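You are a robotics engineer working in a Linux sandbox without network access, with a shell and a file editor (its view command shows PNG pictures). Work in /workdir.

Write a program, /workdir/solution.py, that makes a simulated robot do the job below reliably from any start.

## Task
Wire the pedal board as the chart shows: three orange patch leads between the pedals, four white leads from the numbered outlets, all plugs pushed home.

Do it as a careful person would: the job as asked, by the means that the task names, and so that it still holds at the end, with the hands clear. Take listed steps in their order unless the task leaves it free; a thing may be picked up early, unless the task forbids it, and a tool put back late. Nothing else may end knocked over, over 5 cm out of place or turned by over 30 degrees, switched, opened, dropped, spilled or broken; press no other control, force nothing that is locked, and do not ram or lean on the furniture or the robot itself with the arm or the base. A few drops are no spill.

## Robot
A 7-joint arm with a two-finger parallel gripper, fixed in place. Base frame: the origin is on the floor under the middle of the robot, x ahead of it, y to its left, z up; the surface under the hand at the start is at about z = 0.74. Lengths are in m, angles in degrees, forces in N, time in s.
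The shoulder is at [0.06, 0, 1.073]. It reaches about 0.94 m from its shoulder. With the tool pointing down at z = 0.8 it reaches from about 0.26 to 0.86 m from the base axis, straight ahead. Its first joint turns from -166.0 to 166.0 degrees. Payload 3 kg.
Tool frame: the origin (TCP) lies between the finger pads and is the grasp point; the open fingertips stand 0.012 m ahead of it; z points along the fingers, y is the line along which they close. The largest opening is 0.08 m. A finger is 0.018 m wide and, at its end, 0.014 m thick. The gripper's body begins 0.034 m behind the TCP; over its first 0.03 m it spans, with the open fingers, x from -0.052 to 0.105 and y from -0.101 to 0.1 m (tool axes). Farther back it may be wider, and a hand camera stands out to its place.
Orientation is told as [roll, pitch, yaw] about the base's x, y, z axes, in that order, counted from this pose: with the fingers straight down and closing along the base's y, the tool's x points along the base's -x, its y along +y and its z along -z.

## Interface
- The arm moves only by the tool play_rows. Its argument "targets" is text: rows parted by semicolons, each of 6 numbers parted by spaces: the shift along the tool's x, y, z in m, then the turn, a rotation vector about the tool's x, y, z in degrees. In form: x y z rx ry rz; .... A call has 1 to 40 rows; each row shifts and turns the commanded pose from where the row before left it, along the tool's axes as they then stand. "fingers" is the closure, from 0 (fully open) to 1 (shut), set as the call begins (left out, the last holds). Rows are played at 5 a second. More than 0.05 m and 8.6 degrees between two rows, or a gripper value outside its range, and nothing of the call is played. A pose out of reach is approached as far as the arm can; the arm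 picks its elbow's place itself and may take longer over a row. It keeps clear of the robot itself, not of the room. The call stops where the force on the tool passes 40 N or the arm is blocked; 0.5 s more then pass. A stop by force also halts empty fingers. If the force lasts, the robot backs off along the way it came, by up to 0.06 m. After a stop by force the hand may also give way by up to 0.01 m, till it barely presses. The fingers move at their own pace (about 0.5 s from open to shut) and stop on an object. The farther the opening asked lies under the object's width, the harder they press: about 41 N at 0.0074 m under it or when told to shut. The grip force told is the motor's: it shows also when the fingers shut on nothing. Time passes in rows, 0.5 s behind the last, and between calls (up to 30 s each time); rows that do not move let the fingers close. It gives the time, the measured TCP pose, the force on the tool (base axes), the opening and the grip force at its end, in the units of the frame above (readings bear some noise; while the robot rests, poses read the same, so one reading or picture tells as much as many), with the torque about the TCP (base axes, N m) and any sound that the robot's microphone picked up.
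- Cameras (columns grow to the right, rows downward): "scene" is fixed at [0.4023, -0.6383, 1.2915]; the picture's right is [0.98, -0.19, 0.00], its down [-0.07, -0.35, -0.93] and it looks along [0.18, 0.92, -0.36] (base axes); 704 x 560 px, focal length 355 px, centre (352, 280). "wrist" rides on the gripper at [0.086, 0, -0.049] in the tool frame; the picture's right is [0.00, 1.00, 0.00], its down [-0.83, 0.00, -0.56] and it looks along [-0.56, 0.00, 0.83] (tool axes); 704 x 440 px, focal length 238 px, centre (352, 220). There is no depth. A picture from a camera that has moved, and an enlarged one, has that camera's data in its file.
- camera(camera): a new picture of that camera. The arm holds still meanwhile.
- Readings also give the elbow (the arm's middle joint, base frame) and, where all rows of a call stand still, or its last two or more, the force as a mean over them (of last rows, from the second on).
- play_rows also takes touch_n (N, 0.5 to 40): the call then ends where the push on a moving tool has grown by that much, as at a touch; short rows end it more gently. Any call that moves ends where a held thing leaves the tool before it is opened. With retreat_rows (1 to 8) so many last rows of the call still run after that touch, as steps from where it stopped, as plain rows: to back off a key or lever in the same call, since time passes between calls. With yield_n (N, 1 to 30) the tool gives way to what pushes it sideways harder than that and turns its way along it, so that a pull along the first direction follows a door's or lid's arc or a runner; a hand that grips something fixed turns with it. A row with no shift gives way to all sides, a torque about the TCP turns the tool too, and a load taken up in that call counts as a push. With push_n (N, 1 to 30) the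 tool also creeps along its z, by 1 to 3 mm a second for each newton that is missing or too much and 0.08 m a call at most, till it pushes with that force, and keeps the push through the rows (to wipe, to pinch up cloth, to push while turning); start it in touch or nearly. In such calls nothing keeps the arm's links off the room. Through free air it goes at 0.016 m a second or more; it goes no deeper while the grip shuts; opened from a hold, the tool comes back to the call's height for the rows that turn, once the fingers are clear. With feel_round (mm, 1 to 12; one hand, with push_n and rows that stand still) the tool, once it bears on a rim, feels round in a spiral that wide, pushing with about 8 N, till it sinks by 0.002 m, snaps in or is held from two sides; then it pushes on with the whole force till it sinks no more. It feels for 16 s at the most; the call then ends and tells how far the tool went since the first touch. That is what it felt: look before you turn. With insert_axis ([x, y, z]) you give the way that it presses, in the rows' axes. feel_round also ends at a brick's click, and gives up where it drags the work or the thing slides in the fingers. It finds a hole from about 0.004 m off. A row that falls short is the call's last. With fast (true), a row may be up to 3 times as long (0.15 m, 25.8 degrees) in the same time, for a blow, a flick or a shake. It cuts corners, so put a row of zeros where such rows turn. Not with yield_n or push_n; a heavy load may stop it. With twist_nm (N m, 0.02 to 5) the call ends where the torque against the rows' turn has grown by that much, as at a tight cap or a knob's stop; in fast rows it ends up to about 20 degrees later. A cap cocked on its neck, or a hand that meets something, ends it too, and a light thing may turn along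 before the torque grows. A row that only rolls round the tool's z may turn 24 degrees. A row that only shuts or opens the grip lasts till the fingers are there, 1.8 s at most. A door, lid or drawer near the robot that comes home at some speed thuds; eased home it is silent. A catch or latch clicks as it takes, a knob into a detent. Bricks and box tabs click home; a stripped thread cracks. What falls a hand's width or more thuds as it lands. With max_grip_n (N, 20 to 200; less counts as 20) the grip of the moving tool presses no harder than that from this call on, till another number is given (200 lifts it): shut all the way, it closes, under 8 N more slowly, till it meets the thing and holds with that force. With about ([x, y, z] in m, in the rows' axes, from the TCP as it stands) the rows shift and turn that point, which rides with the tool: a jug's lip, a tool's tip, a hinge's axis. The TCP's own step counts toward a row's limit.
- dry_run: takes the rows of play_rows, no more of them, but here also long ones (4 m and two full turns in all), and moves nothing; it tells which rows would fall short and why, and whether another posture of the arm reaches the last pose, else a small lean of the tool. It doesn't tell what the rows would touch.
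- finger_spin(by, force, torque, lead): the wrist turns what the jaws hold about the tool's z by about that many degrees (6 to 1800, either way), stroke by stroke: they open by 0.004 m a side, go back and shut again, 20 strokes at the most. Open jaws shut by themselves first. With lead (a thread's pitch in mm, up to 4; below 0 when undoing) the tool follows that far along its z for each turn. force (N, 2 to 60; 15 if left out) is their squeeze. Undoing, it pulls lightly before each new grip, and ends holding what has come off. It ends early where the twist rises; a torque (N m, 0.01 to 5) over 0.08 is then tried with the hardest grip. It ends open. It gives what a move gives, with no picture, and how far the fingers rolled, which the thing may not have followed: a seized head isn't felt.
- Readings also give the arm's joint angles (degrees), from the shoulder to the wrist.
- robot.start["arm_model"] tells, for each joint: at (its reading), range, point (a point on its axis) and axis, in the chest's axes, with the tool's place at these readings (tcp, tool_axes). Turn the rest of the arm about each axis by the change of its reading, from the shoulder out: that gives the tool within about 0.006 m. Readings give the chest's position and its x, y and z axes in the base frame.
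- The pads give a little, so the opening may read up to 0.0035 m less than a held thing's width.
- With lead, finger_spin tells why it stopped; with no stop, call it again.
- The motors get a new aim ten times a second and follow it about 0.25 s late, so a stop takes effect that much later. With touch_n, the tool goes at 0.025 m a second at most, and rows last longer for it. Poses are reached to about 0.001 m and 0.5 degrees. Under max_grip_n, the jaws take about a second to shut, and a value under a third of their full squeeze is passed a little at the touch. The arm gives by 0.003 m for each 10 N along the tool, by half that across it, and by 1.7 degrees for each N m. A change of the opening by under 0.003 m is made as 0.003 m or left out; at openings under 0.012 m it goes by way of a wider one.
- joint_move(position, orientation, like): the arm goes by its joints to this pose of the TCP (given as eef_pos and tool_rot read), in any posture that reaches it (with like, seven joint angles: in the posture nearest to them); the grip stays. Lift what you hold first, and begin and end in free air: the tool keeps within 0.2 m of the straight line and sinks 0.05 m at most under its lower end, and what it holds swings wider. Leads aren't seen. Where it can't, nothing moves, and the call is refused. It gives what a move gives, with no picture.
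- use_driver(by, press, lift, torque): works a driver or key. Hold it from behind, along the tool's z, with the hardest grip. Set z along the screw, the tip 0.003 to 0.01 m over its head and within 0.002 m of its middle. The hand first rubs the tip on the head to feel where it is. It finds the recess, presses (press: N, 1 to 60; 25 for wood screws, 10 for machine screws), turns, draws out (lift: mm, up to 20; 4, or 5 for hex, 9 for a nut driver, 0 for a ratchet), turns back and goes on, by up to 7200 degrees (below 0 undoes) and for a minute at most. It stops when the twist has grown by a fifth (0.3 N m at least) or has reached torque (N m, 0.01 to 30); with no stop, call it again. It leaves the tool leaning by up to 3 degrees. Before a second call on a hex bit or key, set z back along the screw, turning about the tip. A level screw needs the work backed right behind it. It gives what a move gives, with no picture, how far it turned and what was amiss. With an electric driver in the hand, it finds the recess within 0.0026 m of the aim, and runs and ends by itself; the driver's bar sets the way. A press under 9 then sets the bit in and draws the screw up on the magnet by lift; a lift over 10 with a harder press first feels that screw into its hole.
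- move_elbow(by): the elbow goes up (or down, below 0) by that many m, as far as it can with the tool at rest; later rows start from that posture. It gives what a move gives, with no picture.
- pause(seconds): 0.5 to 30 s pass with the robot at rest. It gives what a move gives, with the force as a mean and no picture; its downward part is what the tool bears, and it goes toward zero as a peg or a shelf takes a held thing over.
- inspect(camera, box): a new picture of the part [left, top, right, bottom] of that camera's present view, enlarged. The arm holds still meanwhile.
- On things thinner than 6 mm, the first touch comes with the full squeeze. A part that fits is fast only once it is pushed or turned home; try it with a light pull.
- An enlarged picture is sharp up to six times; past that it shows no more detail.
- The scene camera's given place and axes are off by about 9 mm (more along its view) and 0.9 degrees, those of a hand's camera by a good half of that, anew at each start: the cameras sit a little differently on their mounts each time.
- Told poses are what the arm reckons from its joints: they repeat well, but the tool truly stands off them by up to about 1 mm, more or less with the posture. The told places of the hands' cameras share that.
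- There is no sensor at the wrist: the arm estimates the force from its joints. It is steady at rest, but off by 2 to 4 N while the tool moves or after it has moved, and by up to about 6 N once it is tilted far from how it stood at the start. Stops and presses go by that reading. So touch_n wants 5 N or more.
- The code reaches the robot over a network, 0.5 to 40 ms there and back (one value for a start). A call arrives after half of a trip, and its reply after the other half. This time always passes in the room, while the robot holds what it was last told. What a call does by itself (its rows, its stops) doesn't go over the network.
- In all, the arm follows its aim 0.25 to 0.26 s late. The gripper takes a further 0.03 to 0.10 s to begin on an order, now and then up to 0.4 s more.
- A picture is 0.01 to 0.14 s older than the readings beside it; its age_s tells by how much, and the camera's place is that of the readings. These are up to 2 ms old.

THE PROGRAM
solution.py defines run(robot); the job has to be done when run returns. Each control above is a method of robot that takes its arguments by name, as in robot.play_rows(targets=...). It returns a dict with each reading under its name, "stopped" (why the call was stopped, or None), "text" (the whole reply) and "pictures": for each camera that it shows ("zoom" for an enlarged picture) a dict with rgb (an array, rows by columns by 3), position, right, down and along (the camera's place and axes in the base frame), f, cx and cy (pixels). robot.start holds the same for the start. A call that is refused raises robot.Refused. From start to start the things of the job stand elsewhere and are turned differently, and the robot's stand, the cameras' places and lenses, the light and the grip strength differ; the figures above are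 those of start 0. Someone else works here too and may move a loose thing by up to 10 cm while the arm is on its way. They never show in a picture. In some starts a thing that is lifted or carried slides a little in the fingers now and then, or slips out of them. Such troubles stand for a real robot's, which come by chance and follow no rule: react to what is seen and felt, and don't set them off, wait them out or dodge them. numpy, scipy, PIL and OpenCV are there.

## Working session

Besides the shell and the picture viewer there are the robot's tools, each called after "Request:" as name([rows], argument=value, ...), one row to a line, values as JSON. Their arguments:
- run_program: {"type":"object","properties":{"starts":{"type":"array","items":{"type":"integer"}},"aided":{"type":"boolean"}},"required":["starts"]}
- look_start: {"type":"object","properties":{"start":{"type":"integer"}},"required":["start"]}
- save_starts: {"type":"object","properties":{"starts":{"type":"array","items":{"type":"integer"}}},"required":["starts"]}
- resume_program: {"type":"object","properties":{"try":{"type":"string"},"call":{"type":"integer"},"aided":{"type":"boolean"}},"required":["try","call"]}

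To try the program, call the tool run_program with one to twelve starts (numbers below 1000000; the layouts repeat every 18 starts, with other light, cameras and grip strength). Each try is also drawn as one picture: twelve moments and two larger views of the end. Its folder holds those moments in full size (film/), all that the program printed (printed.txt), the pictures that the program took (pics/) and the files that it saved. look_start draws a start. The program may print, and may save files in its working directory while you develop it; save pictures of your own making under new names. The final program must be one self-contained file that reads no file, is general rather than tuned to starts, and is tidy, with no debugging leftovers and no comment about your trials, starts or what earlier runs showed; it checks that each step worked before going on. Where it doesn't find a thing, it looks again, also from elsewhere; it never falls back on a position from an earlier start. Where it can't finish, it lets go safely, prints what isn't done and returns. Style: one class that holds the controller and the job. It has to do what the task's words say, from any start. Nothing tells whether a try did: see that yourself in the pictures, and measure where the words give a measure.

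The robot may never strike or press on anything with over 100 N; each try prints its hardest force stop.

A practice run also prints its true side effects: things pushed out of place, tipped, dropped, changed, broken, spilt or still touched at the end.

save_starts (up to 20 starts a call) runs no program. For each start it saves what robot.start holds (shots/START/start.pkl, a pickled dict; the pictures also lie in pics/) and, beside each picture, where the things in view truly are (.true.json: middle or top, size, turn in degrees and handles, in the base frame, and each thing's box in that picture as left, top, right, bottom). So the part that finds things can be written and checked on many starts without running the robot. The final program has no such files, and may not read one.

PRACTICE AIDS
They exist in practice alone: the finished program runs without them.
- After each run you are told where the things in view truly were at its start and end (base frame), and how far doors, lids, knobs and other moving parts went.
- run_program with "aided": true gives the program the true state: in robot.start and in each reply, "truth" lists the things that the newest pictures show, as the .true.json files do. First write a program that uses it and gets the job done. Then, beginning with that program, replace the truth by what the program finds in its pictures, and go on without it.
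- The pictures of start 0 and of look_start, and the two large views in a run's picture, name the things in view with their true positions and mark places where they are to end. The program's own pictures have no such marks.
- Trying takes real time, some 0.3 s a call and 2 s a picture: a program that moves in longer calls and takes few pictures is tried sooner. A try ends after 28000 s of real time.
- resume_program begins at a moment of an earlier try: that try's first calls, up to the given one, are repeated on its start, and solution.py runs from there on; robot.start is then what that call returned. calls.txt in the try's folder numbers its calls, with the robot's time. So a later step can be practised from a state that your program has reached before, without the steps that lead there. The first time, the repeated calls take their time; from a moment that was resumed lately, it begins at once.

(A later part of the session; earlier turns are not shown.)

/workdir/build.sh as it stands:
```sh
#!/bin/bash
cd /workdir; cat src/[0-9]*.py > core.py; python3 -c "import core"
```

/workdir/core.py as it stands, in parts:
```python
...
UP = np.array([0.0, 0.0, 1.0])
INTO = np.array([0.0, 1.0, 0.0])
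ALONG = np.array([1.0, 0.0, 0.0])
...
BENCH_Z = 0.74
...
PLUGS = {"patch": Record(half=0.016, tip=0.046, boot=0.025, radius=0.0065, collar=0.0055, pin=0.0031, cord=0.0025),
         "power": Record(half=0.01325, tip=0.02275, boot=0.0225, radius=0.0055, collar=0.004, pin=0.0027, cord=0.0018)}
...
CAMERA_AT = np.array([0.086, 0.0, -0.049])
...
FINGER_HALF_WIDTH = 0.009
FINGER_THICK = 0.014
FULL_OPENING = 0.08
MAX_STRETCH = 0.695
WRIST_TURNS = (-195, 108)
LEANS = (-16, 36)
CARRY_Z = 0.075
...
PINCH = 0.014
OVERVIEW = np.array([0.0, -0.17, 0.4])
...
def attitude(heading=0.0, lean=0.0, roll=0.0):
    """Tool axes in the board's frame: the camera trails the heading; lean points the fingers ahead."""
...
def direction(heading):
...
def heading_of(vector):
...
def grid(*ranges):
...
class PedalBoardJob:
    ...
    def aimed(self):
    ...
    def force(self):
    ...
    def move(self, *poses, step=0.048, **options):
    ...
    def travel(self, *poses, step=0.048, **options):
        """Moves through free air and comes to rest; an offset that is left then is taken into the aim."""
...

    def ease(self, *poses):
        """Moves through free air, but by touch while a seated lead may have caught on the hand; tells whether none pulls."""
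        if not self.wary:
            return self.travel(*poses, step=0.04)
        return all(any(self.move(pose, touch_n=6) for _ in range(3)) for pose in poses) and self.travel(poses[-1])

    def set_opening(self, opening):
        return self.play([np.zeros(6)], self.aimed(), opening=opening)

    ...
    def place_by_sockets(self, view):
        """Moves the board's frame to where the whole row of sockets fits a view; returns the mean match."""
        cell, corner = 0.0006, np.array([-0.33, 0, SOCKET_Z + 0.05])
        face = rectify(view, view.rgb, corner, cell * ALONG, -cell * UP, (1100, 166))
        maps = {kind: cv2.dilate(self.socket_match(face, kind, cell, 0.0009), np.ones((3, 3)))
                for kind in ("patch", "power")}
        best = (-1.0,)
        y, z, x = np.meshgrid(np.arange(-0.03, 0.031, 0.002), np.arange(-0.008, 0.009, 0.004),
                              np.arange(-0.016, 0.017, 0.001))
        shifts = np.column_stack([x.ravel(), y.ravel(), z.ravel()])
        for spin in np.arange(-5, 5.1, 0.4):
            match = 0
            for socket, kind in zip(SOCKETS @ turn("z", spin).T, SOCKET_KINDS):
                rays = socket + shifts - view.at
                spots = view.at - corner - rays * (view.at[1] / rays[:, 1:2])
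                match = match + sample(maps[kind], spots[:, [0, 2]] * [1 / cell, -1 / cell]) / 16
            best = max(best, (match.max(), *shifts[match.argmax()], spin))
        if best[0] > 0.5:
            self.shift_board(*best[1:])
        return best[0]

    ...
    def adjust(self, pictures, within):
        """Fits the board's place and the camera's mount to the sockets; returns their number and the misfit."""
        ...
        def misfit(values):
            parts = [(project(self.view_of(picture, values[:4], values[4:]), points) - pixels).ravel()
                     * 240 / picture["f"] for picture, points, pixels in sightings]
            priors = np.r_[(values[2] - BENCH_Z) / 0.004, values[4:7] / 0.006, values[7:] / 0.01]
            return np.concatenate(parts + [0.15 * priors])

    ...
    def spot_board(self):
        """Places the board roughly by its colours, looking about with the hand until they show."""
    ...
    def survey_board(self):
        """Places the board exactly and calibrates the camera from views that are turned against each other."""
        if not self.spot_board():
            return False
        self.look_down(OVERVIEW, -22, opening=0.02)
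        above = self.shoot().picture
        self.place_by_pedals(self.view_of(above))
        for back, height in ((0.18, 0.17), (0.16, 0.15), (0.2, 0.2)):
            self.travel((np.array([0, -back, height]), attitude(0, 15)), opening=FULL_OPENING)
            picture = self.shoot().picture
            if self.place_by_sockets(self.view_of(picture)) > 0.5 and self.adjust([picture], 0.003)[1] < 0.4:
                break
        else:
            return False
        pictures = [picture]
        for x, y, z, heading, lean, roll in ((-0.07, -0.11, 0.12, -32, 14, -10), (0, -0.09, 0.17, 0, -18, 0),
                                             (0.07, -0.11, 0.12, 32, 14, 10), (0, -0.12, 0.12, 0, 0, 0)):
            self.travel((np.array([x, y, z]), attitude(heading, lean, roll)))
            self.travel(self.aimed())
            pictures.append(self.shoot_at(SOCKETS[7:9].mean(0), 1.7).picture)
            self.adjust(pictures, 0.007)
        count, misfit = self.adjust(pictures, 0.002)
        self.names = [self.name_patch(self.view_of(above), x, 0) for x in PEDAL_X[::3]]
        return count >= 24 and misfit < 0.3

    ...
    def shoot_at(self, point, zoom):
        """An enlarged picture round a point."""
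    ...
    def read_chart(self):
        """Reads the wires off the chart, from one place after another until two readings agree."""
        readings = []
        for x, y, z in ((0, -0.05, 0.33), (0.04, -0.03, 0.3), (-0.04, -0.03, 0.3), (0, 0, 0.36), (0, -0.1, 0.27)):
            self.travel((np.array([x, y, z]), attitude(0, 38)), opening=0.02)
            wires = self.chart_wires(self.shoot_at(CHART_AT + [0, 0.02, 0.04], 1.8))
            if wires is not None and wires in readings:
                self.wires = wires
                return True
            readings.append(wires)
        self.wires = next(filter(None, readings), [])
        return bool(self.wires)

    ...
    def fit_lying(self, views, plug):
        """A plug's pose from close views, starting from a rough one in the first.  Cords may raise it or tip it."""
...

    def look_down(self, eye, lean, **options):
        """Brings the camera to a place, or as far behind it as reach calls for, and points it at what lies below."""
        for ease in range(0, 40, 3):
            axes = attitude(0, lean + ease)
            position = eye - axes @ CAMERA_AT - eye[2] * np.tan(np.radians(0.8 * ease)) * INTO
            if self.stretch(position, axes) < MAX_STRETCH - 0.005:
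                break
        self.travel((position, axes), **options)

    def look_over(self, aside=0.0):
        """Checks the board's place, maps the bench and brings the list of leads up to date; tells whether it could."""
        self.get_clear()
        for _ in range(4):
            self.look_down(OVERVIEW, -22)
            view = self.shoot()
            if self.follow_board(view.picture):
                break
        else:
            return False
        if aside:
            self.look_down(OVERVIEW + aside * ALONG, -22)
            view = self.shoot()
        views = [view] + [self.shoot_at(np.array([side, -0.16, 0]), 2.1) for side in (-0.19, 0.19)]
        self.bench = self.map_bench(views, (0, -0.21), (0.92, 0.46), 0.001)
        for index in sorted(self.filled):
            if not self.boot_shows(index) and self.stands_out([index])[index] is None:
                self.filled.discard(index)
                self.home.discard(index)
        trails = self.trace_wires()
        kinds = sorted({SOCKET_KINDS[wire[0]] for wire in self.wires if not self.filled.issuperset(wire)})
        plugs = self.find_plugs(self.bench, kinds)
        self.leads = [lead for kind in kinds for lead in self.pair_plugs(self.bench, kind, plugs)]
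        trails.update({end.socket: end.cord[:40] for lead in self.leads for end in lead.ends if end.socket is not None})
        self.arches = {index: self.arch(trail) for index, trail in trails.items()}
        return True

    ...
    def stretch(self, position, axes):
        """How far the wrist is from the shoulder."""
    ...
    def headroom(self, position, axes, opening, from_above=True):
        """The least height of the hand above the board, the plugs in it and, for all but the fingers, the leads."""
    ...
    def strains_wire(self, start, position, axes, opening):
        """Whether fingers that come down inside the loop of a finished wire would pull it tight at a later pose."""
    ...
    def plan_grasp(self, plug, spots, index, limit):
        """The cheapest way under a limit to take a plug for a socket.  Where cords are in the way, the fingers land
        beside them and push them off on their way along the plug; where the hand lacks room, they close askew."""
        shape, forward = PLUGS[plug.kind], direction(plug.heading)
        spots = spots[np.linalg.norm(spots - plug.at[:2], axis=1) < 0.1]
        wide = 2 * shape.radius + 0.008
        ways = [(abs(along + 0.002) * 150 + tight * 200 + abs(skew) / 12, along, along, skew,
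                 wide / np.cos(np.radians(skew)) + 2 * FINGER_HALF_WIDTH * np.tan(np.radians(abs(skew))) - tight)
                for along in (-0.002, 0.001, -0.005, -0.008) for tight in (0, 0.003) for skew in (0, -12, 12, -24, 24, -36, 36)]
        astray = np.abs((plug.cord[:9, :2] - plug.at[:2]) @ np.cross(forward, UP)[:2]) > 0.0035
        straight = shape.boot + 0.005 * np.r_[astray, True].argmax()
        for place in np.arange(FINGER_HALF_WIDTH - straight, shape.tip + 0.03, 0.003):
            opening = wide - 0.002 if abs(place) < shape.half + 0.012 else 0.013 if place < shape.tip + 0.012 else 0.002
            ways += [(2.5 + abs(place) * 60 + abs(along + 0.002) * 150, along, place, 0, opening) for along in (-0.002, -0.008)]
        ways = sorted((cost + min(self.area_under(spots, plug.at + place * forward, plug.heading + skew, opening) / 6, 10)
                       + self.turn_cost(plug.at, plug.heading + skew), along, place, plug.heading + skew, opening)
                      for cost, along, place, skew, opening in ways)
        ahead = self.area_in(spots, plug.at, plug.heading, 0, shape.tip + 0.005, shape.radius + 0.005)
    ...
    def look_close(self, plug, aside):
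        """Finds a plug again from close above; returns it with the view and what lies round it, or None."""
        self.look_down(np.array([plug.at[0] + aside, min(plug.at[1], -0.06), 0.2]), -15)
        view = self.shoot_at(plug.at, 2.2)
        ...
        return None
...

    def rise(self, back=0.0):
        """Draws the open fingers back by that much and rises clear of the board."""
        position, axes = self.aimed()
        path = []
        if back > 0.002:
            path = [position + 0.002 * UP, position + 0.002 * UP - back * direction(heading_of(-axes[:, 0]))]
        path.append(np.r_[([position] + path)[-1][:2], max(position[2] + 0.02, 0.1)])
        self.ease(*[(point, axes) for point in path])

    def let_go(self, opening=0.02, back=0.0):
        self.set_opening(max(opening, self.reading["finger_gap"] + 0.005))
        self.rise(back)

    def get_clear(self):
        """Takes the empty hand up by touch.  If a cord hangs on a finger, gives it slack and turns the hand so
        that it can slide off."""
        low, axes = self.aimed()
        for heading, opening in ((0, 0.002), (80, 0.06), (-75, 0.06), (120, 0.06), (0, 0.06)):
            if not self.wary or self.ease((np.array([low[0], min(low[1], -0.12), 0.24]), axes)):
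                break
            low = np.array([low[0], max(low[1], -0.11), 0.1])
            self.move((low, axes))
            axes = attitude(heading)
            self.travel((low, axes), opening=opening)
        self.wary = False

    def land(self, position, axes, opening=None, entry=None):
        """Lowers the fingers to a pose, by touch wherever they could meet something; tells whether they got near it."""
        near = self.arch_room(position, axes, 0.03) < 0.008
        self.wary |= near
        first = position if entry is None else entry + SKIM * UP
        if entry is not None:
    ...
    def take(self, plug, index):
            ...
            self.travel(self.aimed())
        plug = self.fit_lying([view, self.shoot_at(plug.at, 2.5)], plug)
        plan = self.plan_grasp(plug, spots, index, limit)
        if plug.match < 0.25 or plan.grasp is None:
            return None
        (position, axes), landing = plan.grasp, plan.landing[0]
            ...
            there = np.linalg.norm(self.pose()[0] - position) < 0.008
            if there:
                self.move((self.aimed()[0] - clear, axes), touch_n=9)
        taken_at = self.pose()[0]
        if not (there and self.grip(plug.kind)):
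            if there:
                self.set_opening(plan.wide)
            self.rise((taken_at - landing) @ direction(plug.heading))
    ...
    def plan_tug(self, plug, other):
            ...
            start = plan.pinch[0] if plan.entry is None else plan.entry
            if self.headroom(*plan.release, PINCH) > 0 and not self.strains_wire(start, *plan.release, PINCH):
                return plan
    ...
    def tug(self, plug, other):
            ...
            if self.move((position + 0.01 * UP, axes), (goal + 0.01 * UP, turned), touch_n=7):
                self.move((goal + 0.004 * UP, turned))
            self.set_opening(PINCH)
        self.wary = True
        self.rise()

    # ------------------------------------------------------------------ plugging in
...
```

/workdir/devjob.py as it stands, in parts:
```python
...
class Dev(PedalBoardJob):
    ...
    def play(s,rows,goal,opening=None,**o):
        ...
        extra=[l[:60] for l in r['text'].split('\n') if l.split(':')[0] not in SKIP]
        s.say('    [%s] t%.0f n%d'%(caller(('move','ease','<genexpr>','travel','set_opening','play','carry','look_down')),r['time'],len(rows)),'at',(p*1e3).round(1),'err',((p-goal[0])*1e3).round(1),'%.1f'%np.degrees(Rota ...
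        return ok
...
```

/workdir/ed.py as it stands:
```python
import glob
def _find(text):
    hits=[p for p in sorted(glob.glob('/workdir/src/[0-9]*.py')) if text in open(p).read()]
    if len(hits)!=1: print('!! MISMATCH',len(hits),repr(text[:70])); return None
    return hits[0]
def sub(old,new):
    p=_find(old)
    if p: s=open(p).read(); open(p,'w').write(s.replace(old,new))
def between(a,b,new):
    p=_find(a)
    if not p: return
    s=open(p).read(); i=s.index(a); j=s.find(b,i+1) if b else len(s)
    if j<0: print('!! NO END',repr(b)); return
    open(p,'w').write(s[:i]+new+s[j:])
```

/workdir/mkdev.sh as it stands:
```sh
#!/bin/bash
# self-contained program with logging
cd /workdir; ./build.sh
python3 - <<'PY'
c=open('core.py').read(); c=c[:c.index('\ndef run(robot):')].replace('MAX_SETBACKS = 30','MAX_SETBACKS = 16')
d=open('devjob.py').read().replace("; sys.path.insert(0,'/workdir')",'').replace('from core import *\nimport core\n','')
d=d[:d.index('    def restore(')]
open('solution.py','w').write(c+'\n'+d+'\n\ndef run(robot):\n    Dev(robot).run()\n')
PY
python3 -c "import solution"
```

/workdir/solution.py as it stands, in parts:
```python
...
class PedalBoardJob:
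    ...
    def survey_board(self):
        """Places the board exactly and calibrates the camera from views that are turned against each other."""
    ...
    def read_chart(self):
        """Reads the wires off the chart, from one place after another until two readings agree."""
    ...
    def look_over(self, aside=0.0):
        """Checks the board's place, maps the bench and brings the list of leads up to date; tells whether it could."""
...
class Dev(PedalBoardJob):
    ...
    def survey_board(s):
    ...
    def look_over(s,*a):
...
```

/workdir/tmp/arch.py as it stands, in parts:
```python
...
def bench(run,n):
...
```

```bash
cd /workdir && cat > tmp/e.py <<'E'
from ed import *
sub('''        y, z, x = np.meshgrid(np.arange(-0.03, 0.031, 0.002), np.arange(-0.008, 0.009, 0.004),
                              np.arange(-0.016, 0.017, 0.001))
        shifts = np.column_stack([x.ravel(), y.ravel(), z.ravel()])
''','''        shifts = grid(np.arange(-18, 19), np.arange(-36, 37, 2), np.arange(-20, 21, 2)) / 1000
''')
sub('(values[2] - BENCH_Z) / 0.004','(values[2] - BENCH_Z) / 0.002')
sub('''        if not self.spot_board():
            return False
        self.look_down(OVERVIEW, -22, opening=0.02)
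''','''        self.board[2], self.mount = BENCH_Z, np.zeros(6)
        if not self.spot_board():
            return False
        self.travel(self.vantage(), opening=NEARLY_SHUT)
''')
sub('self.adjust(pictures, 0.007)','self.adjust(pictures, 0.009)')
sub('attitude(0, 38)), opening=0.02)','attitude(0, 38)), opening=NEARLY_SHUT)')
sub('FULL_OPENING = 0.08\n','FULL_OPENING = 0.08\nWIDE_OPEN = 0.06\nNEARLY_SHUT = 0.02\n')
between('    def look_down(self','    def look_over','''    def vantage(self, eye=OVERVIEW, lean=-22):
        """The pose that brings the camera to a place, or as far behind it as reach calls for, to look at what lies below."""
        for ease in range(0, 40, 3):
            axes = attitude(0, lean + ease)
            position = eye - axes @ CAMERA_AT - eye[2] * np.tan(np.radians(0.8 * ease)) * INTO
            if self.stretch(position, axes) < MAX_STRETCH - 0.005:
                break
        return position, axes

''')
sub('''        self.get_clear()
        for _ in range(4):
            self.look_down(OVERVIEW, -22)
''','''        for _ in range(4):
            self.get_clear()
''')
sub('self.look_down(OVERVIEW + aside * ALONG, -22)','self.travel(self.vantage(OVERVIEW + aside * ALONG))')
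sub('self.look_down(np.array([plug.at[0] + aside, min(plug.at[1], -0.06), 0.2]), -15)','self.travel(self.vantage(np.array([plug.at[0] + aside, min(plug.at[1], -0.06), 0.2]), -15))')
sub('''            self.get_clear()
            self.look_down(OVERVIEW, -22, opening=FULL_OPENING)
''','''            self.get_clear()
''')
between('    def ease(self','    def set_opening','''    def ease(self, *poses, **options):
        """Moves through free air, but by touch while a seated lead may have caught on the hand; tells whether none pulls."""
        if not self.wary:
            return self.travel(*poses, step=0.04, **options)
        free = all(any(self.move(pose, touch_n=6) for _ in range(3)) for pose in poses)
        return free and self.travel(poses[-1], **options)

''')
between('    def rise(self','    def land(self','''    def rise(self, back=0.0):
        """Draws the open fingers back by that much, rises clear of the board and opens wide, so that nothing stays wedged."""
        position, axes = self.aimed()
        path = []
        if back > 0.002:
            path = [position + 0.002 * UP, position + 0.002 * UP - back * direction(heading_of(-axes[:, 0]))]
        path.append(np.r_[([position] + path)[-1][:2], max(position[2] + 0.02, 0.1)])
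        if self.ease(*[(point, axes) for point in path]):
            self.set_opening(WIDE_OPEN)

    def let_go(self):
        self.set_opening(max(NEARLY_SHUT, self.reading["finger_gap"] + 0.005))
        self.rise()

    def get_clear(self):
        """Takes the empty hand up to overlook the bench.  If a cord hangs on a finger, gives it slack and turns
        the hand so that it can slide off."""
        low, axes = self.aimed()
        for heading, opening in ((0, 0.002), (80, WIDE_OPEN), (-75, WIDE_OPEN), (120, WIDE_OPEN), (0, WIDE_OPEN)):
            way = [(np.array([low[0], min(low[1], -0.12), max(low[2], 0.24)]), axes)] if self.wary else []
            if self.ease(*way, self.vantage(), opening=NEARLY_SHUT) and np.linalg.norm(self.force()) < 7:
                break
            self.wary, low = True, np.array([low[0], np.clip(low[1], -0.11, -0.03), 0.1])
            self.move((low, axes))
            axes = attitude(heading)
            self.travel((low, axes), opening=opening)
        else:
            self.travel(self.vantage(), opening=NEARLY_SHUT)
        self.wary = False

''')
sub('''            if self.headroom(*plan.release, PINCH) > 0 and not self.strains_wire(start, *plan.release, PINCH):''',
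    '''            if self.headroom(*plan.release, 2 * PINCH) > 0 and not self.strains_wire(start, *plan.release, 2 * PINCH):''')
sub('''                self.move((goal + 0.004 * UP, turned))
            self.set_opening(PINCH)
''','''                self.move((goal + 0.004 * UP, turned))
                self.set_opening(2 * PINCH)
            else:
                self.set_opening(PINCH)
''')
sub('''        ways = [(abs(along + 0.002) * 150 + tight * 200 + abs(skew) / 12, along, along, skew,
                 wide / np.cos(np.radians(skew)) + 2 * FINGER_HALF_WIDTH * np.tan(np.radians(abs(skew))) - tight)
                for along in (-0.002, 0.001, -0.005, -0.008) for tight in (0, 0.003) for skew in (0, -12, 12, -24, 24, -36, 36)]
''','''        spares = (0.006, 0, -0.003) if self.attempts["miss", index] else (0, -0.003)
        ways = [(abs(along + 0.002) * 150 + rank * 0.6 + abs(skew) / 12, along, along, skew,
                 wide / np.cos(np.radians(skew)) + 2 * FINGER_HALF_WIDTH * np.tan(np.radians(abs(skew))) + spare)
                for along in (-0.002, 0.001, -0.005, -0.008) for rank, spare in enumerate(spares)
                for skew in (0, -12, 12, -24, 24, -36, 36)]
''')
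sub('''        plug = self.fit_lying([view, self.shoot_at(plug.at, 2.5)], plug)
''','''        plug = self.fit_lying([view, self.shoot_at(plug.at, 2.5)], plug)
        if self.attempts["miss", index] % 2:
            plug.at[2] = min(plug.at[2], PLUGS[plug.kind].radius + 0.002)
''')
sub('''            if there:
                self.set_opening(plan.wide)
            self.rise((taken_at - landing) @ direction(plug.heading))
''','''            if there:
                self.set_opening(plan.wide)
            self.attempts["miss", index] += 1
            self.wary = True
            self.rise((taken_at - landing) @ direction(plug.heading))
''')
E
PYTHONPATH=. python3 tmp/e.py && ./build.sh && grep -n "let_go(" core.py && sed -i "s/'carry','look_down')/'carry')/" devjob.py
```

```text
1143:    def let_go(self):
1227:            self.let_go()
1238:        self.let_go()
1474:            self.let_go()
1719:            self.let_go()
```

```bash
cd /workdir && ./mkdev.sh && cp solution.py tmp/solution_v9.py && python3 - <<'E'
s=open('solution.py').read()
s=s.replace("def run(robot):\n    Dev(robot).run()","""class Early(Dev):
    def wire_board(s):
        n=next((k for k in range(3) if s.survey_board()),None)
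        if n is None: return 'NO BOARD'
        if not s.read_chart(): return 'NO CHART'
        ok=s.look_over()
        return 'survey %d z %.1f mount %s chart %s over %s leads %s'%(n,s.board[2]*1e3,(s.mount[:3]*1e3).round(),s.wires==[(2,3),(5,10),(12,13),(1,7),(4,6),(8,14),(9,11)],ok,['%.2f/%.2f/%.0f'%(l.ends[0].match,l.ends[1].match,l.trace) for l in s.leads])
    def withdraw(s): pass

def run(robot):
    Early(robot).run()""")
open('solution.py','w').write(s)
E
python3 -c "import solution"; grep -h CHART runs/020_start106/log.txt
```

```text
CHART s6 [(2, 3), (5, 10), (12, 13), (1, 7), (4, 6), (8, 14), (9, 11)]
CHART s7 [(2, 3), (5, 10), (12, 13), (1, 7), (4, 6), (8, 14), (9, 11)]
```

Request:
run_program(starts=[105,1001,1002,1003,1004,1005,1006,1007,1008,1009,1010,1011])

```text
start 105: the program ran to its end; ended at 29 s after 24 calls; force stops 0; side effects: none; picture: runs/021_start105/film.png
truly, at the start (base frame, m): power lead middle [0.07, 0.658, 0.742]; power plug middle [0.126, 0.757, 0.745], turned 140.0 degrees; power plug middle [0.158, 0.73, 0.745], turned 140.0 degrees; patch lead middle [0.029, 0.522, 0.743]; patch plug middle [0.115, 0.61, 0.746], turned 126.0 degrees; patch plug middle [0.14, 0.577, 0.746], turned 126.0 degrees; power lead middle [0.203, 0.563, 0.742]; power plug middle [0.209, 0.677, 0.745], turned 166.0 degrees; power plug middle [0.25, 0.667, 0.745], turned 166.0 degrees; patch lead middle [0.174, 0.449, 0.744]; patch plug middle [0.256, 0.542, 0.747], turned 129.0 degrees; patch plug middle [0.282, 0.508, 0.746], turned 129.0 degrees; power lead middle [0.284, 0.464, 0.742]; power plug middle [0.349, 0.56, 0.745], turned 130.0 degrees; power plug middle [0.376, 0.528, 0.745], turned 130.0 degrees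; patch lead middle [0.32, 0.314, 0.744]
truly, at the end (base frame, m): power lead middle [0.07, 0.658, 0.742]; power plug middle [0.126, 0.757, 0.745], turned 140.0 degrees; power plug middle [0.158, 0.73, 0.745], turned 140.0 degrees; patch lead middle [0.029, 0.522, 0.743]; patch plug middle [0.115, 0.61, 0.746], turned 126.0 degrees; patch plug middle [0.14, 0.577, 0.746], turned 126.0 degrees; power lead middle [0.203, 0.563, 0.742]; power plug middle [0.209, 0.677, 0.745], turned 166.0 degrees; power plug middle [0.25, 0.667, 0.745], turned 166.0 degrees; patch lead middle [0.174, 0.449, 0.744]; patch plug middle [0.256, 0.542, 0.747], turned 129.0 degrees; patch plug middle [0.282, 0.508, 0.746], turned 129.0 degrees; power lead middle [0.284, 0.464, 0.742]; power plug middle [0.349, 0.56, 0.745], turned 130.0 degrees; power plug middle [0.376, 0.528, 0.745], turned 130.0 degrees; patch lead middle [0.32, 0.314, 0.744]
Not done: survey 0 z 739.7 mount [-8.  5. -9.] chart True over True leads ['0.82/0.83/7', '0.85/0.81/7', '0.89/0.89/8', '0.97/0.95/13', '0.95/0.99/8', '1.00/0.98/7', '1.00/1.00/12']. home 0 traced 0 setbacks 0

start 1001: the program ran to its end; ended at 26 s after 24 calls; force stops 0; side effects: none; picture: runs/021_start1001/film.png
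truly, at the start (base frame, m): power lead middle [0.204, 0.504, 0.742]; power plug middle [0.266, 0.6, 0.745], turned 136.0 degrees; power plug middle [0.296, 0.571, 0.745], turned 136.0 degrees; patch lead middle [0.221, 0.409, 0.743]; patch plug middle [0.285, 0.515, 0.746], turned 139.0 degrees; patch plug middle [0.317, 0.488, 0.746], turned 139.0 degrees; power lead middle [0.314, 0.458, 0.743]; power plug middle [0.373, 0.554, 0.745], turned 137.0 degrees; power plug middle [0.404, 0.526, 0.745], turned 137.0 degrees; patch lead middle [0.338, 0.361, 0.743]; patch plug middle [0.432, 0.442, 0.746], turned 121.0 degrees; patch plug middle [0.453, 0.406, 0.746], turned 121.0 degrees; power lead middle [0.427, 0.306, 0.742]; power plug middle [0.515, 0.379, 0.745], turned 119.0 degrees; power plug middle [0.535, 0.342, 0.745], turned 119.0 degrees; patch lead middle [0.518, 0.213, 0.744]
truly, at the end (base frame, m): power lead middle [0.204, 0.504, 0.742]; power plug middle [0.266, 0.6, 0.745], turned 136.0 degrees; power plug middle [0.296, 0.571, 0.745], turned 136.0 degrees; patch lead middle [0.221, 0.409, 0.743]; patch plug middle [0.285, 0.515, 0.746], turned 139.0 degrees; patch plug middle [0.317, 0.488, 0.746], turned 139.0 degrees; power lead middle [0.314, 0.458, 0.743]; power plug middle [0.373, 0.554, 0.745], turned 137.0 degrees; power plug middle [0.404, 0.526, 0.745], turned 137.0 degrees; patch lead middle [0.338, 0.361, 0.743]; patch plug middle [0.432, 0.442, 0.746], turned 121.0 degrees; patch plug middle [0.453, 0.406, 0.746], turned 121.0 degrees; power lead middle [0.427, 0.306, 0.742]; power plug middle [0.515, 0.379, 0.745], turned 119.0 degrees; power plug middle [0.535, 0.342, 0.745], turned 119.0 degrees; patch lead middle [0.518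, 0.213, 0.744]
Not done: survey 0 z 740.8 mount [-1.  5. -1.] chart True over True leads ['0.71/0.75/9', '0.84/0.75/8', '0.84/0.84/6', '0.75/0.64/15', '0.87/0.82/14', '0.92/0.94/8', '0.98/0.98/10']. home 0 traced 0 setbacks 0

start 1002: the program ran to its end; ended at 26 s after 24 calls; force stops 0; side effects: none; picture: runs/021_start1002/film.png
truly, at the start (base frame, m): power lead middle [0.172, 0.682, 0.742]; power plug middle [0.267, 0.746, 0.745], turned 113.0 degrees; power plug middle [0.283, 0.707, 0.745], turned 113.0 degrees; patch lead middle [0.188, 0.508, 0.743]; patch plug middle [0.248, 0.616, 0.746], turned 141.0 degrees; patch plug middle [0.281, 0.589, 0.746], turned 141.0 degrees; power lead middle [0.32, 0.471, 0.742]; power plug middle [0.335, 0.584, 0.745], turned 162.0 degrees; power plug middle [0.374, 0.571, 0.745], turned 161.0 degrees; patch lead middle [0.367, 0.462, 0.745]; patch plug middle [0.441, 0.563, 0.746], turned 138.0 degrees; patch plug middle [0.465, 0.531, 0.746], turned 136.0 degrees; power lead middle [0.411, 0.402, 0.742]; power plug middle [0.475, 0.497, 0.745], turned 135.0 degrees; power plug middle [0.505, 0.467, 0.745], turned 135.0 degrees; patch lead middle [0.486, 0.322, 0.743]
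truly, at the end (base frame, m): power lead middle [0.172, 0.682, 0.742]; power plug middle [0.267, 0.746, 0.745], turned 113.0 degrees; power plug middle [0.283, 0.707, 0.745], turned 113.0 degrees; patch lead middle [0.188, 0.508, 0.743]; patch plug middle [0.248, 0.616, 0.746], turned 141.0 degrees; patch plug middle [0.281, 0.589, 0.746], turned 141.0 degrees; power lead middle [0.32, 0.471, 0.742]; power plug middle [0.335, 0.584, 0.745], turned 162.0 degrees; power plug middle [0.374, 0.571, 0.745], turned 161.0 degrees; patch lead middle [0.367, 0.462, 0.745]; patch plug middle [0.441, 0.563, 0.746], turned 138.0 degrees; patch plug middle [0.465, 0.531, 0.746], turned 136.0 degrees; power lead middle [0.411, 0.402, 0.742]; power plug middle [0.475, 0.497, 0.745], turned 135.0 degrees; power plug middle [0.505, 0.467, 0.745], turned 135.0 degrees; patch lead middle [0.486, 0.322, 0.743]
Not done: survey 0 z 738.7 mount [ 0.  0. -0.] chart True over True leads ['0.80/0.80/7', '0.84/0.83/7', '0.85/0.85/7', '0.87/0.84/10', '0.90/0.89/10', '0.97/0.97/7', '1.00/0.98/13']. home 0 traced 0 setbacks 0

start 1003: the program ran to its end; ended at 27 s after 24 calls; force stops 0; side effects: none; picture: runs/021_start1003/film.png
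truly, at the start (base frame, m): power lead middle [0.076, 0.593, 0.742]; power plug middle [0.117, 0.7, 0.745], turned 148.0 degrees; power plug middle [0.153, 0.678, 0.745], turned 148.0 degrees; patch lead middle [0.109, 0.484, 0.745]; patch plug middle [0.155, 0.6, 0.746], turned 150.0 degrees; patch plug middle [0.189, 0.575, 0.746], turned 147.0 degrees; power lead middle [0.166, 0.482, 0.742]; power plug middle [0.237, 0.571, 0.745], turned 132.0 degrees; power plug middle [0.265, 0.541, 0.745], turned 130.0 degrees; patch lead middle [0.247, 0.421, 0.743]; patch plug middle [0.304, 0.53, 0.746], turned 143.0 degrees; patch plug middle [0.337, 0.504, 0.746], turned 143.0 degrees; power lead middle [0.283, 0.36, 0.742]; power plug middle [0.342, 0.458, 0.745], turned 138.0 degrees; power plug middle [0.373, 0.43, 0.745], turned 138.0 degrees; patch lead middle [0.375, 0.281, 0.743]
truly, at the end (base frame, m): power lead middle [0.076, 0.593, 0.742]; power plug middle [0.117, 0.7, 0.745], turned 148.0 degrees; power plug middle [0.153, 0.678, 0.745], turned 148.0 degrees; patch lead middle [0.109, 0.484, 0.745]; patch plug middle [0.155, 0.6, 0.746], turned 150.0 degrees; patch plug middle [0.189, 0.575, 0.746], turned 147.0 degrees; power lead middle [0.166, 0.482, 0.742]; power plug middle [0.237, 0.571, 0.745], turned 132.0 degrees; power plug middle [0.265, 0.541, 0.745], turned 130.0 degrees; patch lead middle [0.247, 0.421, 0.743]; patch plug middle [0.304, 0.53, 0.746], turned 143.0 degrees; patch plug middle [0.337, 0.504, 0.746], turned 143.0 degrees; power lead middle [0.283, 0.36, 0.742]; power plug middle [0.342, 0.458, 0.745], turned 138.0 degrees; power plug middle [0.373, 0.43, 0.745], turned 138.0 degrees; patch lead middle [0.375, 0.281,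 0.743]
Not done: survey 0 z 740.9 mount [ 3.  2. 11.] chart True over True leads ['0.90/0.85/7', '0.88/0.90/7', '0.93/0.93/6', '0.88/0.89/8', '0.97/0.97/8', '0.98/0.94/14', '1.00/1.00/8']. home 0 traced 0 setbacks 0

start 1004: the program ran to its end; ended at 26 s after 24 calls; force stops 0; side effects: none; picture: runs/021_start1004/film.png
truly, at the start (base frame, m): power lead middle [0.076, 0.646, 0.742]; power plug middle [0.128, 0.753, 0.745], turned 150.0 degrees; power plug middle [0.153, 0.722, 0.745], turned 145.0 degrees; patch lead middle [0.145, 0.618, 0.743]; patch plug middle [0.212, 0.72, 0.746], turned 139.0 degrees; patch plug middle [0.242, 0.695, 0.746], turned 137.0 degrees; power lead middle [0.222, 0.598, 0.742]; power plug middle [0.296, 0.685, 0.745], turned 129.0 degrees; power plug middle [0.322, 0.653, 0.745], turned 129.0 degrees; patch lead middle [0.264, 0.529, 0.743]; patch plug middle [0.349, 0.618, 0.746], turned 127.0 degrees; patch plug middle [0.375, 0.584, 0.746], turned 127.0 degrees; power lead middle [0.29, 0.45, 0.742]; power plug middle [0.372, 0.53, 0.745], turned 123.0 degrees; power plug middle [0.395, 0.495, 0.745], turned 123.0 degrees; patch lead middle [0.361, 0.38, 0.743]
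truly, at the end (base frame, m): power lead middle [0.076, 0.646, 0.742]; power plug middle [0.128, 0.753, 0.745], turned 150.0 degrees; power plug middle [0.153, 0.722, 0.745], turned 145.0 degrees; patch lead middle [0.145, 0.618, 0.743]; patch plug middle [0.212, 0.72, 0.746], turned 139.0 degrees; patch plug middle [0.242, 0.695, 0.746], turned 137.0 degrees; power lead middle [0.222, 0.598, 0.742]; power plug middle [0.296, 0.685, 0.745], turned 129.0 degrees; power plug middle [0.322, 0.653, 0.745], turned 129.0 degrees; patch lead middle [0.264, 0.529, 0.743]; patch plug middle [0.349, 0.618, 0.746], turned 127.0 degrees; patch plug middle [0.375, 0.584, 0.746], turned 127.0 degrees; power lead middle [0.29, 0.45, 0.742]; power plug middle [0.372, 0.53, 0.745], turned 123.0 degrees; power plug middle [0.395, 0.495, 0.745], turned 123.0 degrees; patch lead middle [0.361, 0.38, 0.743]
Not done: survey 0 z 740.4 mount [5. 0. 3.] chart True over True leads ['0.83/0.84/7', '0.87/0.84/7', '0.88/0.90/7', '0.89/0.92/9', '0.94/0.93/8', '0.95/0.96/8', '0.98/0.98/7']. home 0 traced 0 setbacks 0

start 1005: the program ran to its end; ended at 26 s after 24 calls; force stops 0; side effects: none; picture: runs/021_start1005/film.png
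truly, at the start (base frame, m): power lead middle [0.07, 0.658, 0.742]; power plug middle [0.126, 0.757, 0.745], turned 140.0 degrees; power plug middle [0.158, 0.73, 0.745], turned 140.0 degrees; patch lead middle [0.029, 0.522, 0.743]; patch plug middle [0.115, 0.61, 0.746], turned 126.0 degrees; patch plug middle [0.14, 0.577, 0.746], turned 126.0 degrees; power lead middle [0.203, 0.563, 0.742]; power plug middle [0.209, 0.677, 0.745], turned 166.0 degrees; power plug middle [0.25, 0.667, 0.745], turned 166.0 degrees; patch lead middle [0.174, 0.449, 0.744]; patch plug middle [0.256, 0.542, 0.747], turned 129.0 degrees; patch plug middle [0.282, 0.508, 0.746], turned 129.0 degrees; power lead middle [0.284, 0.464, 0.742]; power plug middle [0.349, 0.56, 0.745], turned 130.0 degrees; power plug middle [0.376, 0.528, 0.745], turned 130.0 degrees; patch lead middle [0.32, 0.314, 0.744]
truly, at the end (base frame, m): power lead middle [0.07, 0.658, 0.742]; power plug middle [0.126, 0.757, 0.745], turned 140.0 degrees; power plug middle [0.158, 0.73, 0.745], turned 140.0 degrees; patch lead middle [0.029, 0.522, 0.743]; patch plug middle [0.115, 0.61, 0.746], turned 126.0 degrees; patch plug middle [0.14, 0.577, 0.746], turned 126.0 degrees; power lead middle [0.203, 0.563, 0.742]; power plug middle [0.209, 0.677, 0.745], turned 166.0 degrees; power plug middle [0.25, 0.667, 0.745], turned 166.0 degrees; patch lead middle [0.174, 0.449, 0.744]; patch plug middle [0.256, 0.542, 0.747], turned 129.0 degrees; patch plug middle [0.282, 0.508, 0.746], turned 129.0 degrees; power lead middle [0.284, 0.464, 0.742]; power plug middle [0.349, 0.56, 0.745], turned 130.0 degrees; power plug middle [0.376, 0.528, 0.745], turned 130.0 degrees; patch lead middle [0.32, 0.314,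 0.744]
Not done: survey 0 z 741.1 mount [-1. -6. -3.] chart True over True leads ['0.84/0.86/7', '0.87/0.82/7', '0.90/0.90/8', '0.99/0.97/13', '0.99/0.98/8', '1.00/0.99/8', '1.00/1.00/12']. home 0 traced 0 setbacks 0

start 1006: the program ran to its end; ended at 26 s after 24 calls; force stops 0; side effects: none; picture: runs/021_start1006/film.png
truly, at the start (base frame, m): power lead middle [0.084, 0.624, 0.742]; power plug middle [0.136, 0.725, 0.745], turned 142.0 degrees; power plug middle [0.169, 0.699, 0.745], turned 142.0 degrees; patch lead middle [0.122, 0.541, 0.743]; patch plug middle [0.18, 0.649, 0.746], turned 142.0 degrees; patch plug middle [0.213, 0.624, 0.746], turned 142.0 degrees; power lead middle [0.144, 0.463, 0.742]; power plug middle [0.201, 0.562, 0.745], turned 139.0 degrees; power plug middle [0.232, 0.535, 0.745], turned 139.0 degrees; patch lead middle [0.244, 0.413, 0.743]; patch plug middle [0.302, 0.522, 0.746], turned 142.0 degrees; patch plug middle [0.335, 0.496, 0.746], turned 142.0 degrees; power lead middle [0.316, 0.343, 0.742]; power plug middle [0.352, 0.451, 0.745], turned 151.0 degrees; power plug middle [0.389, 0.43, 0.745], turned 151.0 degrees; patch lead middle [0.36, 0.262, 0.743]
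truly, at the end (base frame, m): power lead middle [0.084, 0.624, 0.742]; power plug middle [0.136, 0.725, 0.745], turned 142.0 degrees; power plug middle [0.169, 0.699, 0.745], turned 142.0 degrees; patch lead middle [0.122, 0.541, 0.743]; patch plug middle [0.18, 0.649, 0.746], turned 142.0 degrees; patch plug middle [0.213, 0.624, 0.746], turned 142.0 degrees; power lead middle [0.144, 0.463, 0.742]; power plug middle [0.201, 0.562, 0.745], turned 139.0 degrees; power plug middle [0.232, 0.535, 0.745], turned 139.0 degrees; patch lead middle [0.244, 0.413, 0.743]; patch plug middle [0.302, 0.522, 0.746], turned 142.0 degrees; patch plug middle [0.335, 0.496, 0.746], turned 142.0 degrees; power lead middle [0.316, 0.343, 0.742]; power plug middle [0.352, 0.451, 0.745], turned 151.0 degrees; power plug middle [0.389, 0.43, 0.745], turned 151.0 degrees; patch lead middle [0.36, 0.262, 0.743]
Not done: survey 0 z 739.7 mount [ 3. -3. -8.] chart True over True leads ['0.87/0.89/7', '0.90/0.90/7', '0.92/0.92/7', '0.98/0.95/7', '0.98/0.99/8', '0.99/0.98/8', '0.96/1.00/8']. home 0 traced 0 setbacks 0

start 1007: the program ran to its end; ended at 26 s after 24 calls; force stops 0; side effects: none; picture: runs/021_start1007/film.png
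truly, at the start (base frame, m): power lead middle [0.17, 0.595, 0.742]; power plug middle [0.264, 0.66, 0.745], turned 114.0 degrees; power plug middle [0.281, 0.622, 0.745], turned 114.0 degrees; patch lead middle [0.278, 0.514, 0.743]; patch plug middle [0.36, 0.607, 0.746], turned 130.0 degrees; patch plug middle [0.386, 0.574, 0.746], turned 128.0 degrees; power lead middle [0.356, 0.495, 0.742]; power plug middle [0.447, 0.565, 0.745], turned 117.0 degrees; power plug middle [0.465, 0.527, 0.745], turned 115.0 degrees; patch lead middle [0.416, 0.362, 0.743]; patch plug middle [0.479, 0.468, 0.746], turned 140.0 degrees; patch plug middle [0.511, 0.441, 0.746], turned 140.0 degrees; power lead middle [0.508, 0.346, 0.742]; power plug middle [0.601, 0.412, 0.745], turned 114.0 degrees; power plug middle [0.619, 0.374, 0.745], turned 114.0 degrees; patch lead middle [0.434, 0.246, 0.743]
truly, at the end (base frame, m): power lead middle [0.17, 0.595, 0.742]; power plug middle [0.264, 0.66, 0.745], turned 114.0 degrees; power plug middle [0.281, 0.622, 0.745], turned 114.0 degrees; patch lead middle [0.278, 0.514, 0.743]; patch plug middle [0.36, 0.607, 0.746], turned 130.0 degrees; patch plug middle [0.386, 0.574, 0.746], turned 128.0 degrees; power lead middle [0.356, 0.495, 0.742]; power plug middle [0.447, 0.565, 0.745], turned 117.0 degrees; power plug middle [0.465, 0.527, 0.745], turned 115.0 degrees; patch lead middle [0.416, 0.362, 0.743]; patch plug middle [0.479, 0.468, 0.746], turned 140.0 degrees; patch plug middle [0.511, 0.441, 0.746], turned 140.0 degrees; power lead middle [0.508, 0.346, 0.742]; power plug middle [0.601, 0.412, 0.745], turned 114.0 degrees; power plug middle [0.619, 0.374, 0.745], turned 114.0 degrees; patch lead middle [0.434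, 0.246, 0.743]
Not done: survey 0 z 741.1 mount [-9. -3.  2.] chart True over True leads ['0.83/0.82/8', '0.84/0.84/7', '0.88/0.89/7', '0.84/0.81/10', '0.90/0.83/15', '0.93/0.94/8', '0.98/0.99/8']. home 0 traced 0 setbacks 0

start 1008: the program ran to its end; ended at 26 s after 24 calls; force stops 0; side effects: none; picture: runs/021_start1008/film.png
truly, at the start (base frame, m): power lead middle [0.075, 0.468, 0.742]; power plug middle [0.14, 0.562, 0.745], turned 135.0 degrees; power plug middle [0.169, 0.532, 0.745], turned 135.0 degrees; patch lead middle [0.136, 0.497, 0.744]; patch plug middle [0.216, 0.591, 0.746], turned 131.0 degrees; patch plug middle [0.242, 0.56, 0.746], turned 129.0 degrees; power lead middle [0.201, 0.424, 0.742]; power plug middle [0.269, 0.52, 0.745], turned 142.0 degrees; power plug middle [0.287, 0.49, 0.745], turned 136.0 degrees; patch lead middle [0.269, 0.395, 0.743]; patch plug middle [0.353, 0.485, 0.746], turned 128.0 degrees; patch plug middle [0.379, 0.452, 0.746], turned 126.0 degrees; power lead middle [0.34, 0.313, 0.742]; power plug middle [0.405, 0.407, 0.745], turned 134.0 degrees; power plug middle [0.435, 0.377, 0.745], turned 134.0 degrees; patch lead middle [0.431, 0.245, 0.743]
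truly, at the end (base frame, m): power lead middle [0.075, 0.468, 0.742]; power plug middle [0.14, 0.562, 0.745], turned 135.0 degrees; power plug middle [0.169, 0.532, 0.745], turned 135.0 degrees; patch lead middle [0.136, 0.497, 0.744]; patch plug middle [0.216, 0.591, 0.746], turned 131.0 degrees; patch plug middle [0.242, 0.56, 0.746], turned 129.0 degrees; power lead middle [0.201, 0.424, 0.742]; power plug middle [0.269, 0.52, 0.745], turned 142.0 degrees; power plug middle [0.287, 0.49, 0.745], turned 136.0 degrees; patch lead middle [0.269, 0.395, 0.743]; patch plug middle [0.353, 0.485, 0.746], turned 128.0 degrees; patch plug middle [0.379, 0.452, 0.746], turned 126.0 degrees; power lead middle [0.34, 0.313, 0.742]; power plug middle [0.405, 0.407, 0.745], turned 134.0 degrees; power plug middle [0.435, 0.377, 0.745], turned 134.0 degrees; patch lead middle [0.431, 0.245, 0.743]
Not done: survey 0 z 740.5 mount [ 2.  0. -8.] chart True over True leads ['0.87/0.84/7', '0.89/0.88/6', '0.89/0.92/7', '0.98/0.96/9', '0.99/0.98/8', '0.98/0.99/10', '1.00/1.00/7']. home 0 traced 0 setbacks 0

start 1009: the program ran to its end; ended at 27 s after 24 calls; force stops 0; side effects: none; picture: runs/021_start1009/film.png
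truly, at the start (base frame, m): power lead middle [-0.024, 0.652, 0.742]; power plug middle [0.049, 0.74, 0.745], turned 130.0 degrees; power plug middle [0.076, 0.708, 0.745], turned 130.0 degrees; patch lead middle [0.094, 0.557, 0.743]; patch plug middle [0.152, 0.666, 0.746], turned 143.0 degrees; patch plug middle [0.185, 0.64, 0.746], turned 143.0 degrees; power lead middle [0.148, 0.524, 0.742]; power plug middle [0.212, 0.618, 0.745], turned 135.0 degrees; power plug middle [0.242, 0.588, 0.745], turned 135.0 degrees; patch lead middle [0.201, 0.46, 0.743]; patch plug middle [0.265, 0.566, 0.746], turned 139.0 degrees; patch plug middle [0.297, 0.539, 0.746], turned 139.0 degrees; power lead middle [0.255, 0.385, 0.742]; power plug middle [0.32, 0.479, 0.745], turned 134.0 degrees; power plug middle [0.35, 0.449, 0.745], turned 134.0 degrees; patch lead middle [0.321, 0.324, 0.743]
truly, at the end (base frame, m): power lead middle [-0.024, 0.652, 0.742]; power plug middle [0.049, 0.74, 0.745], turned 130.0 degrees; power plug middle [0.076, 0.708, 0.745], turned 130.0 degrees; patch lead middle [0.094, 0.557, 0.743]; patch plug middle [0.152, 0.666, 0.746], turned 143.0 degrees; patch plug middle [0.185, 0.64, 0.746], turned 143.0 degrees; power lead middle [0.148, 0.524, 0.742]; power plug middle [0.212, 0.618, 0.745], turned 135.0 degrees; power plug middle [0.242, 0.588, 0.745], turned 135.0 degrees; patch lead middle [0.201, 0.46, 0.743]; patch plug middle [0.265, 0.566, 0.746], turned 139.0 degrees; patch plug middle [0.297, 0.539, 0.746], turned 139.0 degrees; power lead middle [0.255, 0.385, 0.742]; power plug middle [0.32, 0.479, 0.745], turned 134.0 degrees; power plug middle [0.35, 0.449, 0.745], turned 134.0 degrees; patch lead middle [0.321, 0.324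, 0.743]
Not done: survey 0 z 740.3 mount [ 1.  6. -2.] chart True over True leads ['0.68/0.69/7', '0.91/0.88/7', '0.94/0.90/7', '0.89/0.89/7', '0.92/0.95/7', '0.99/0.99/7', '1.00/0.99/8']. home 0 traced 0 setbacks 0

start 1010: the program ran to its end; ended at 30 s after 26 calls; force stops 0; side effects: none; picture: runs/021_start1010/film.png
truly, at the start (base frame, m): power lead middle [0.061, 0.696, 0.742]; power plug middle [0.124, 0.791, 0.745], turned 136.0 degrees; power plug middle [0.154, 0.762, 0.745], turned 136.0 degrees; patch lead middle [0.12, 0.558, 0.743]; patch plug middle [0.153, 0.677, 0.746], turned 155.0 degrees; patch plug middle [0.191, 0.658, 0.746], turned 155.0 degrees; power lead middle [0.194, 0.554, 0.742]; power plug middle [0.248, 0.655, 0.745], turned 141.0 degrees; power plug middle [0.28, 0.628, 0.745], turned 141.0 degrees; patch lead middle [0.211, 0.478, 0.743]; patch plug middle [0.28, 0.58, 0.746], turned 136.0 degrees; patch plug middle [0.311, 0.551, 0.746], turned 136.0 degrees; power lead middle [0.309, 0.432, 0.742]; power plug middle [0.381, 0.521, 0.745], turned 130.0 degrees; power plug middle [0.408, 0.489, 0.745], turned 130.0 degrees; patch lead middle [0.337, 0.36, 0.743]
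truly, at the end (base frame, m): power lead middle [0.061, 0.696, 0.742]; power plug middle [0.124, 0.791, 0.745], turned 136.0 degrees; power plug middle [0.154, 0.762, 0.745], turned 136.0 degrees; patch lead middle [0.12, 0.558, 0.743]; patch plug middle [0.153, 0.677, 0.746], turned 155.0 degrees; patch plug middle [0.191, 0.658, 0.746], turned 155.0 degrees; power lead middle [0.194, 0.554, 0.742]; power plug middle [0.248, 0.655, 0.745], turned 141.0 degrees; power plug middle [0.28, 0.628, 0.745], turned 141.0 degrees; patch lead middle [0.211, 0.478, 0.743]; patch plug middle [0.28, 0.58, 0.746], turned 136.0 degrees; patch plug middle [0.311, 0.551, 0.746], turned 136.0 degrees; power lead middle [0.309, 0.432, 0.742]; power plug middle [0.381, 0.521, 0.745], turned 130.0 degrees; power plug middle [0.408, 0.489, 0.745], turned 130.0 degrees; patch lead middle [0.337, 0.36, 0.743]
Not done: survey 0 z 739.6 mount [ 4. -7. -7.] chart True over True leads ['0.84/0.84/7', '0.88/0.86/7', '0.86/0.88/7', '0.95/0.97/8', '0.97/0.97/7', '0.99/0.96/8', '0.99/0.99/8']. home 0 traced 0 setbacks 0

start 1011: the program ran to its end; ended at 26 s after 24 calls; force stops 0; side effects: none; picture: runs/021_start1011/film.png
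truly, at the start (base frame, m): power lead middle [0.085, 0.568, 0.742]; patch lead middle [0.173, 0.522, 0.743]; patch plug middle [0.251, 0.618, 0.746], turned 131.0 degrees; patch plug middle [0.279, 0.586, 0.746], turned 131.0 degrees; power lead middle [0.227, 0.457, 0.742]; power plug middle [0.29, 0.553, 0.745], turned 136.0 degrees; power plug middle [0.32, 0.523, 0.745], turned 136.0 degrees; patch lead middle [0.294, 0.348, 0.745]; patch plug middle [0.324, 0.466, 0.746], turned 157.0 degrees; patch plug middle [0.357, 0.455, 0.747], turned 155.0 degrees; power lead middle [0.34, 0.355, 0.742]; power plug middle [0.424, 0.435, 0.745], turned 124.0 degrees; power plug middle [0.443, 0.398, 0.745], turned 125.0 degrees; patch lead middle [0.37, 0.223, 0.743]; patch plug middle [0.434, 0.329, 0.746], turned 139.0 degrees; patch plug middle [0.466, 0.301, 0.746], turned 139.0 degrees
truly, at the end (base frame, m): power lead middle [0.085, 0.568, 0.742]; power plug middle [0.131, 0.673, 0.745], turned 146.0 degrees; power plug middle [0.165, 0.649, 0.745], turned 146.0 degrees; patch lead middle [0.173, 0.522, 0.743]; patch plug middle [0.251, 0.618, 0.746], turned 131.0 degrees; patch plug middle [0.279, 0.586, 0.746], turned 131.0 degrees; power lead middle [0.227, 0.457, 0.742]; power plug middle [0.29, 0.553, 0.745], turned 136.0 degrees; power plug middle [0.32, 0.523, 0.745], turned 136.0 degrees; patch lead middle [0.294, 0.348, 0.745]; patch plug middle [0.324, 0.466, 0.746], turned 157.0 degrees; patch plug middle [0.357, 0.455, 0.747], turned 155.0 degrees; power lead middle [0.34, 0.355, 0.742]; power plug middle [0.424, 0.435, 0.745], turned 124.0 degrees; power plug middle [0.443, 0.398, 0.745], turned 125.0 degrees; patch lead middle [0.37, 0.223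, 0.743]
Not done: survey 0 z 739.7 mount [-2.  5.  5.] chart True over True leads ['0.84/0.85/8', '0.85/0.86/7', '0.86/0.90/7', '0.85/0.89/9', '0.92/0.89/9', '0.98/0.95/13', '0.99/0.98/8']. home 0 traced 0 setbacks 0
```

```bash
cd /workdir && ./mkdev.sh && cp -r src tmp/src_v9 && tail -3 solution.py
```

```text
def run(robot):
    Dev(robot).run()
```

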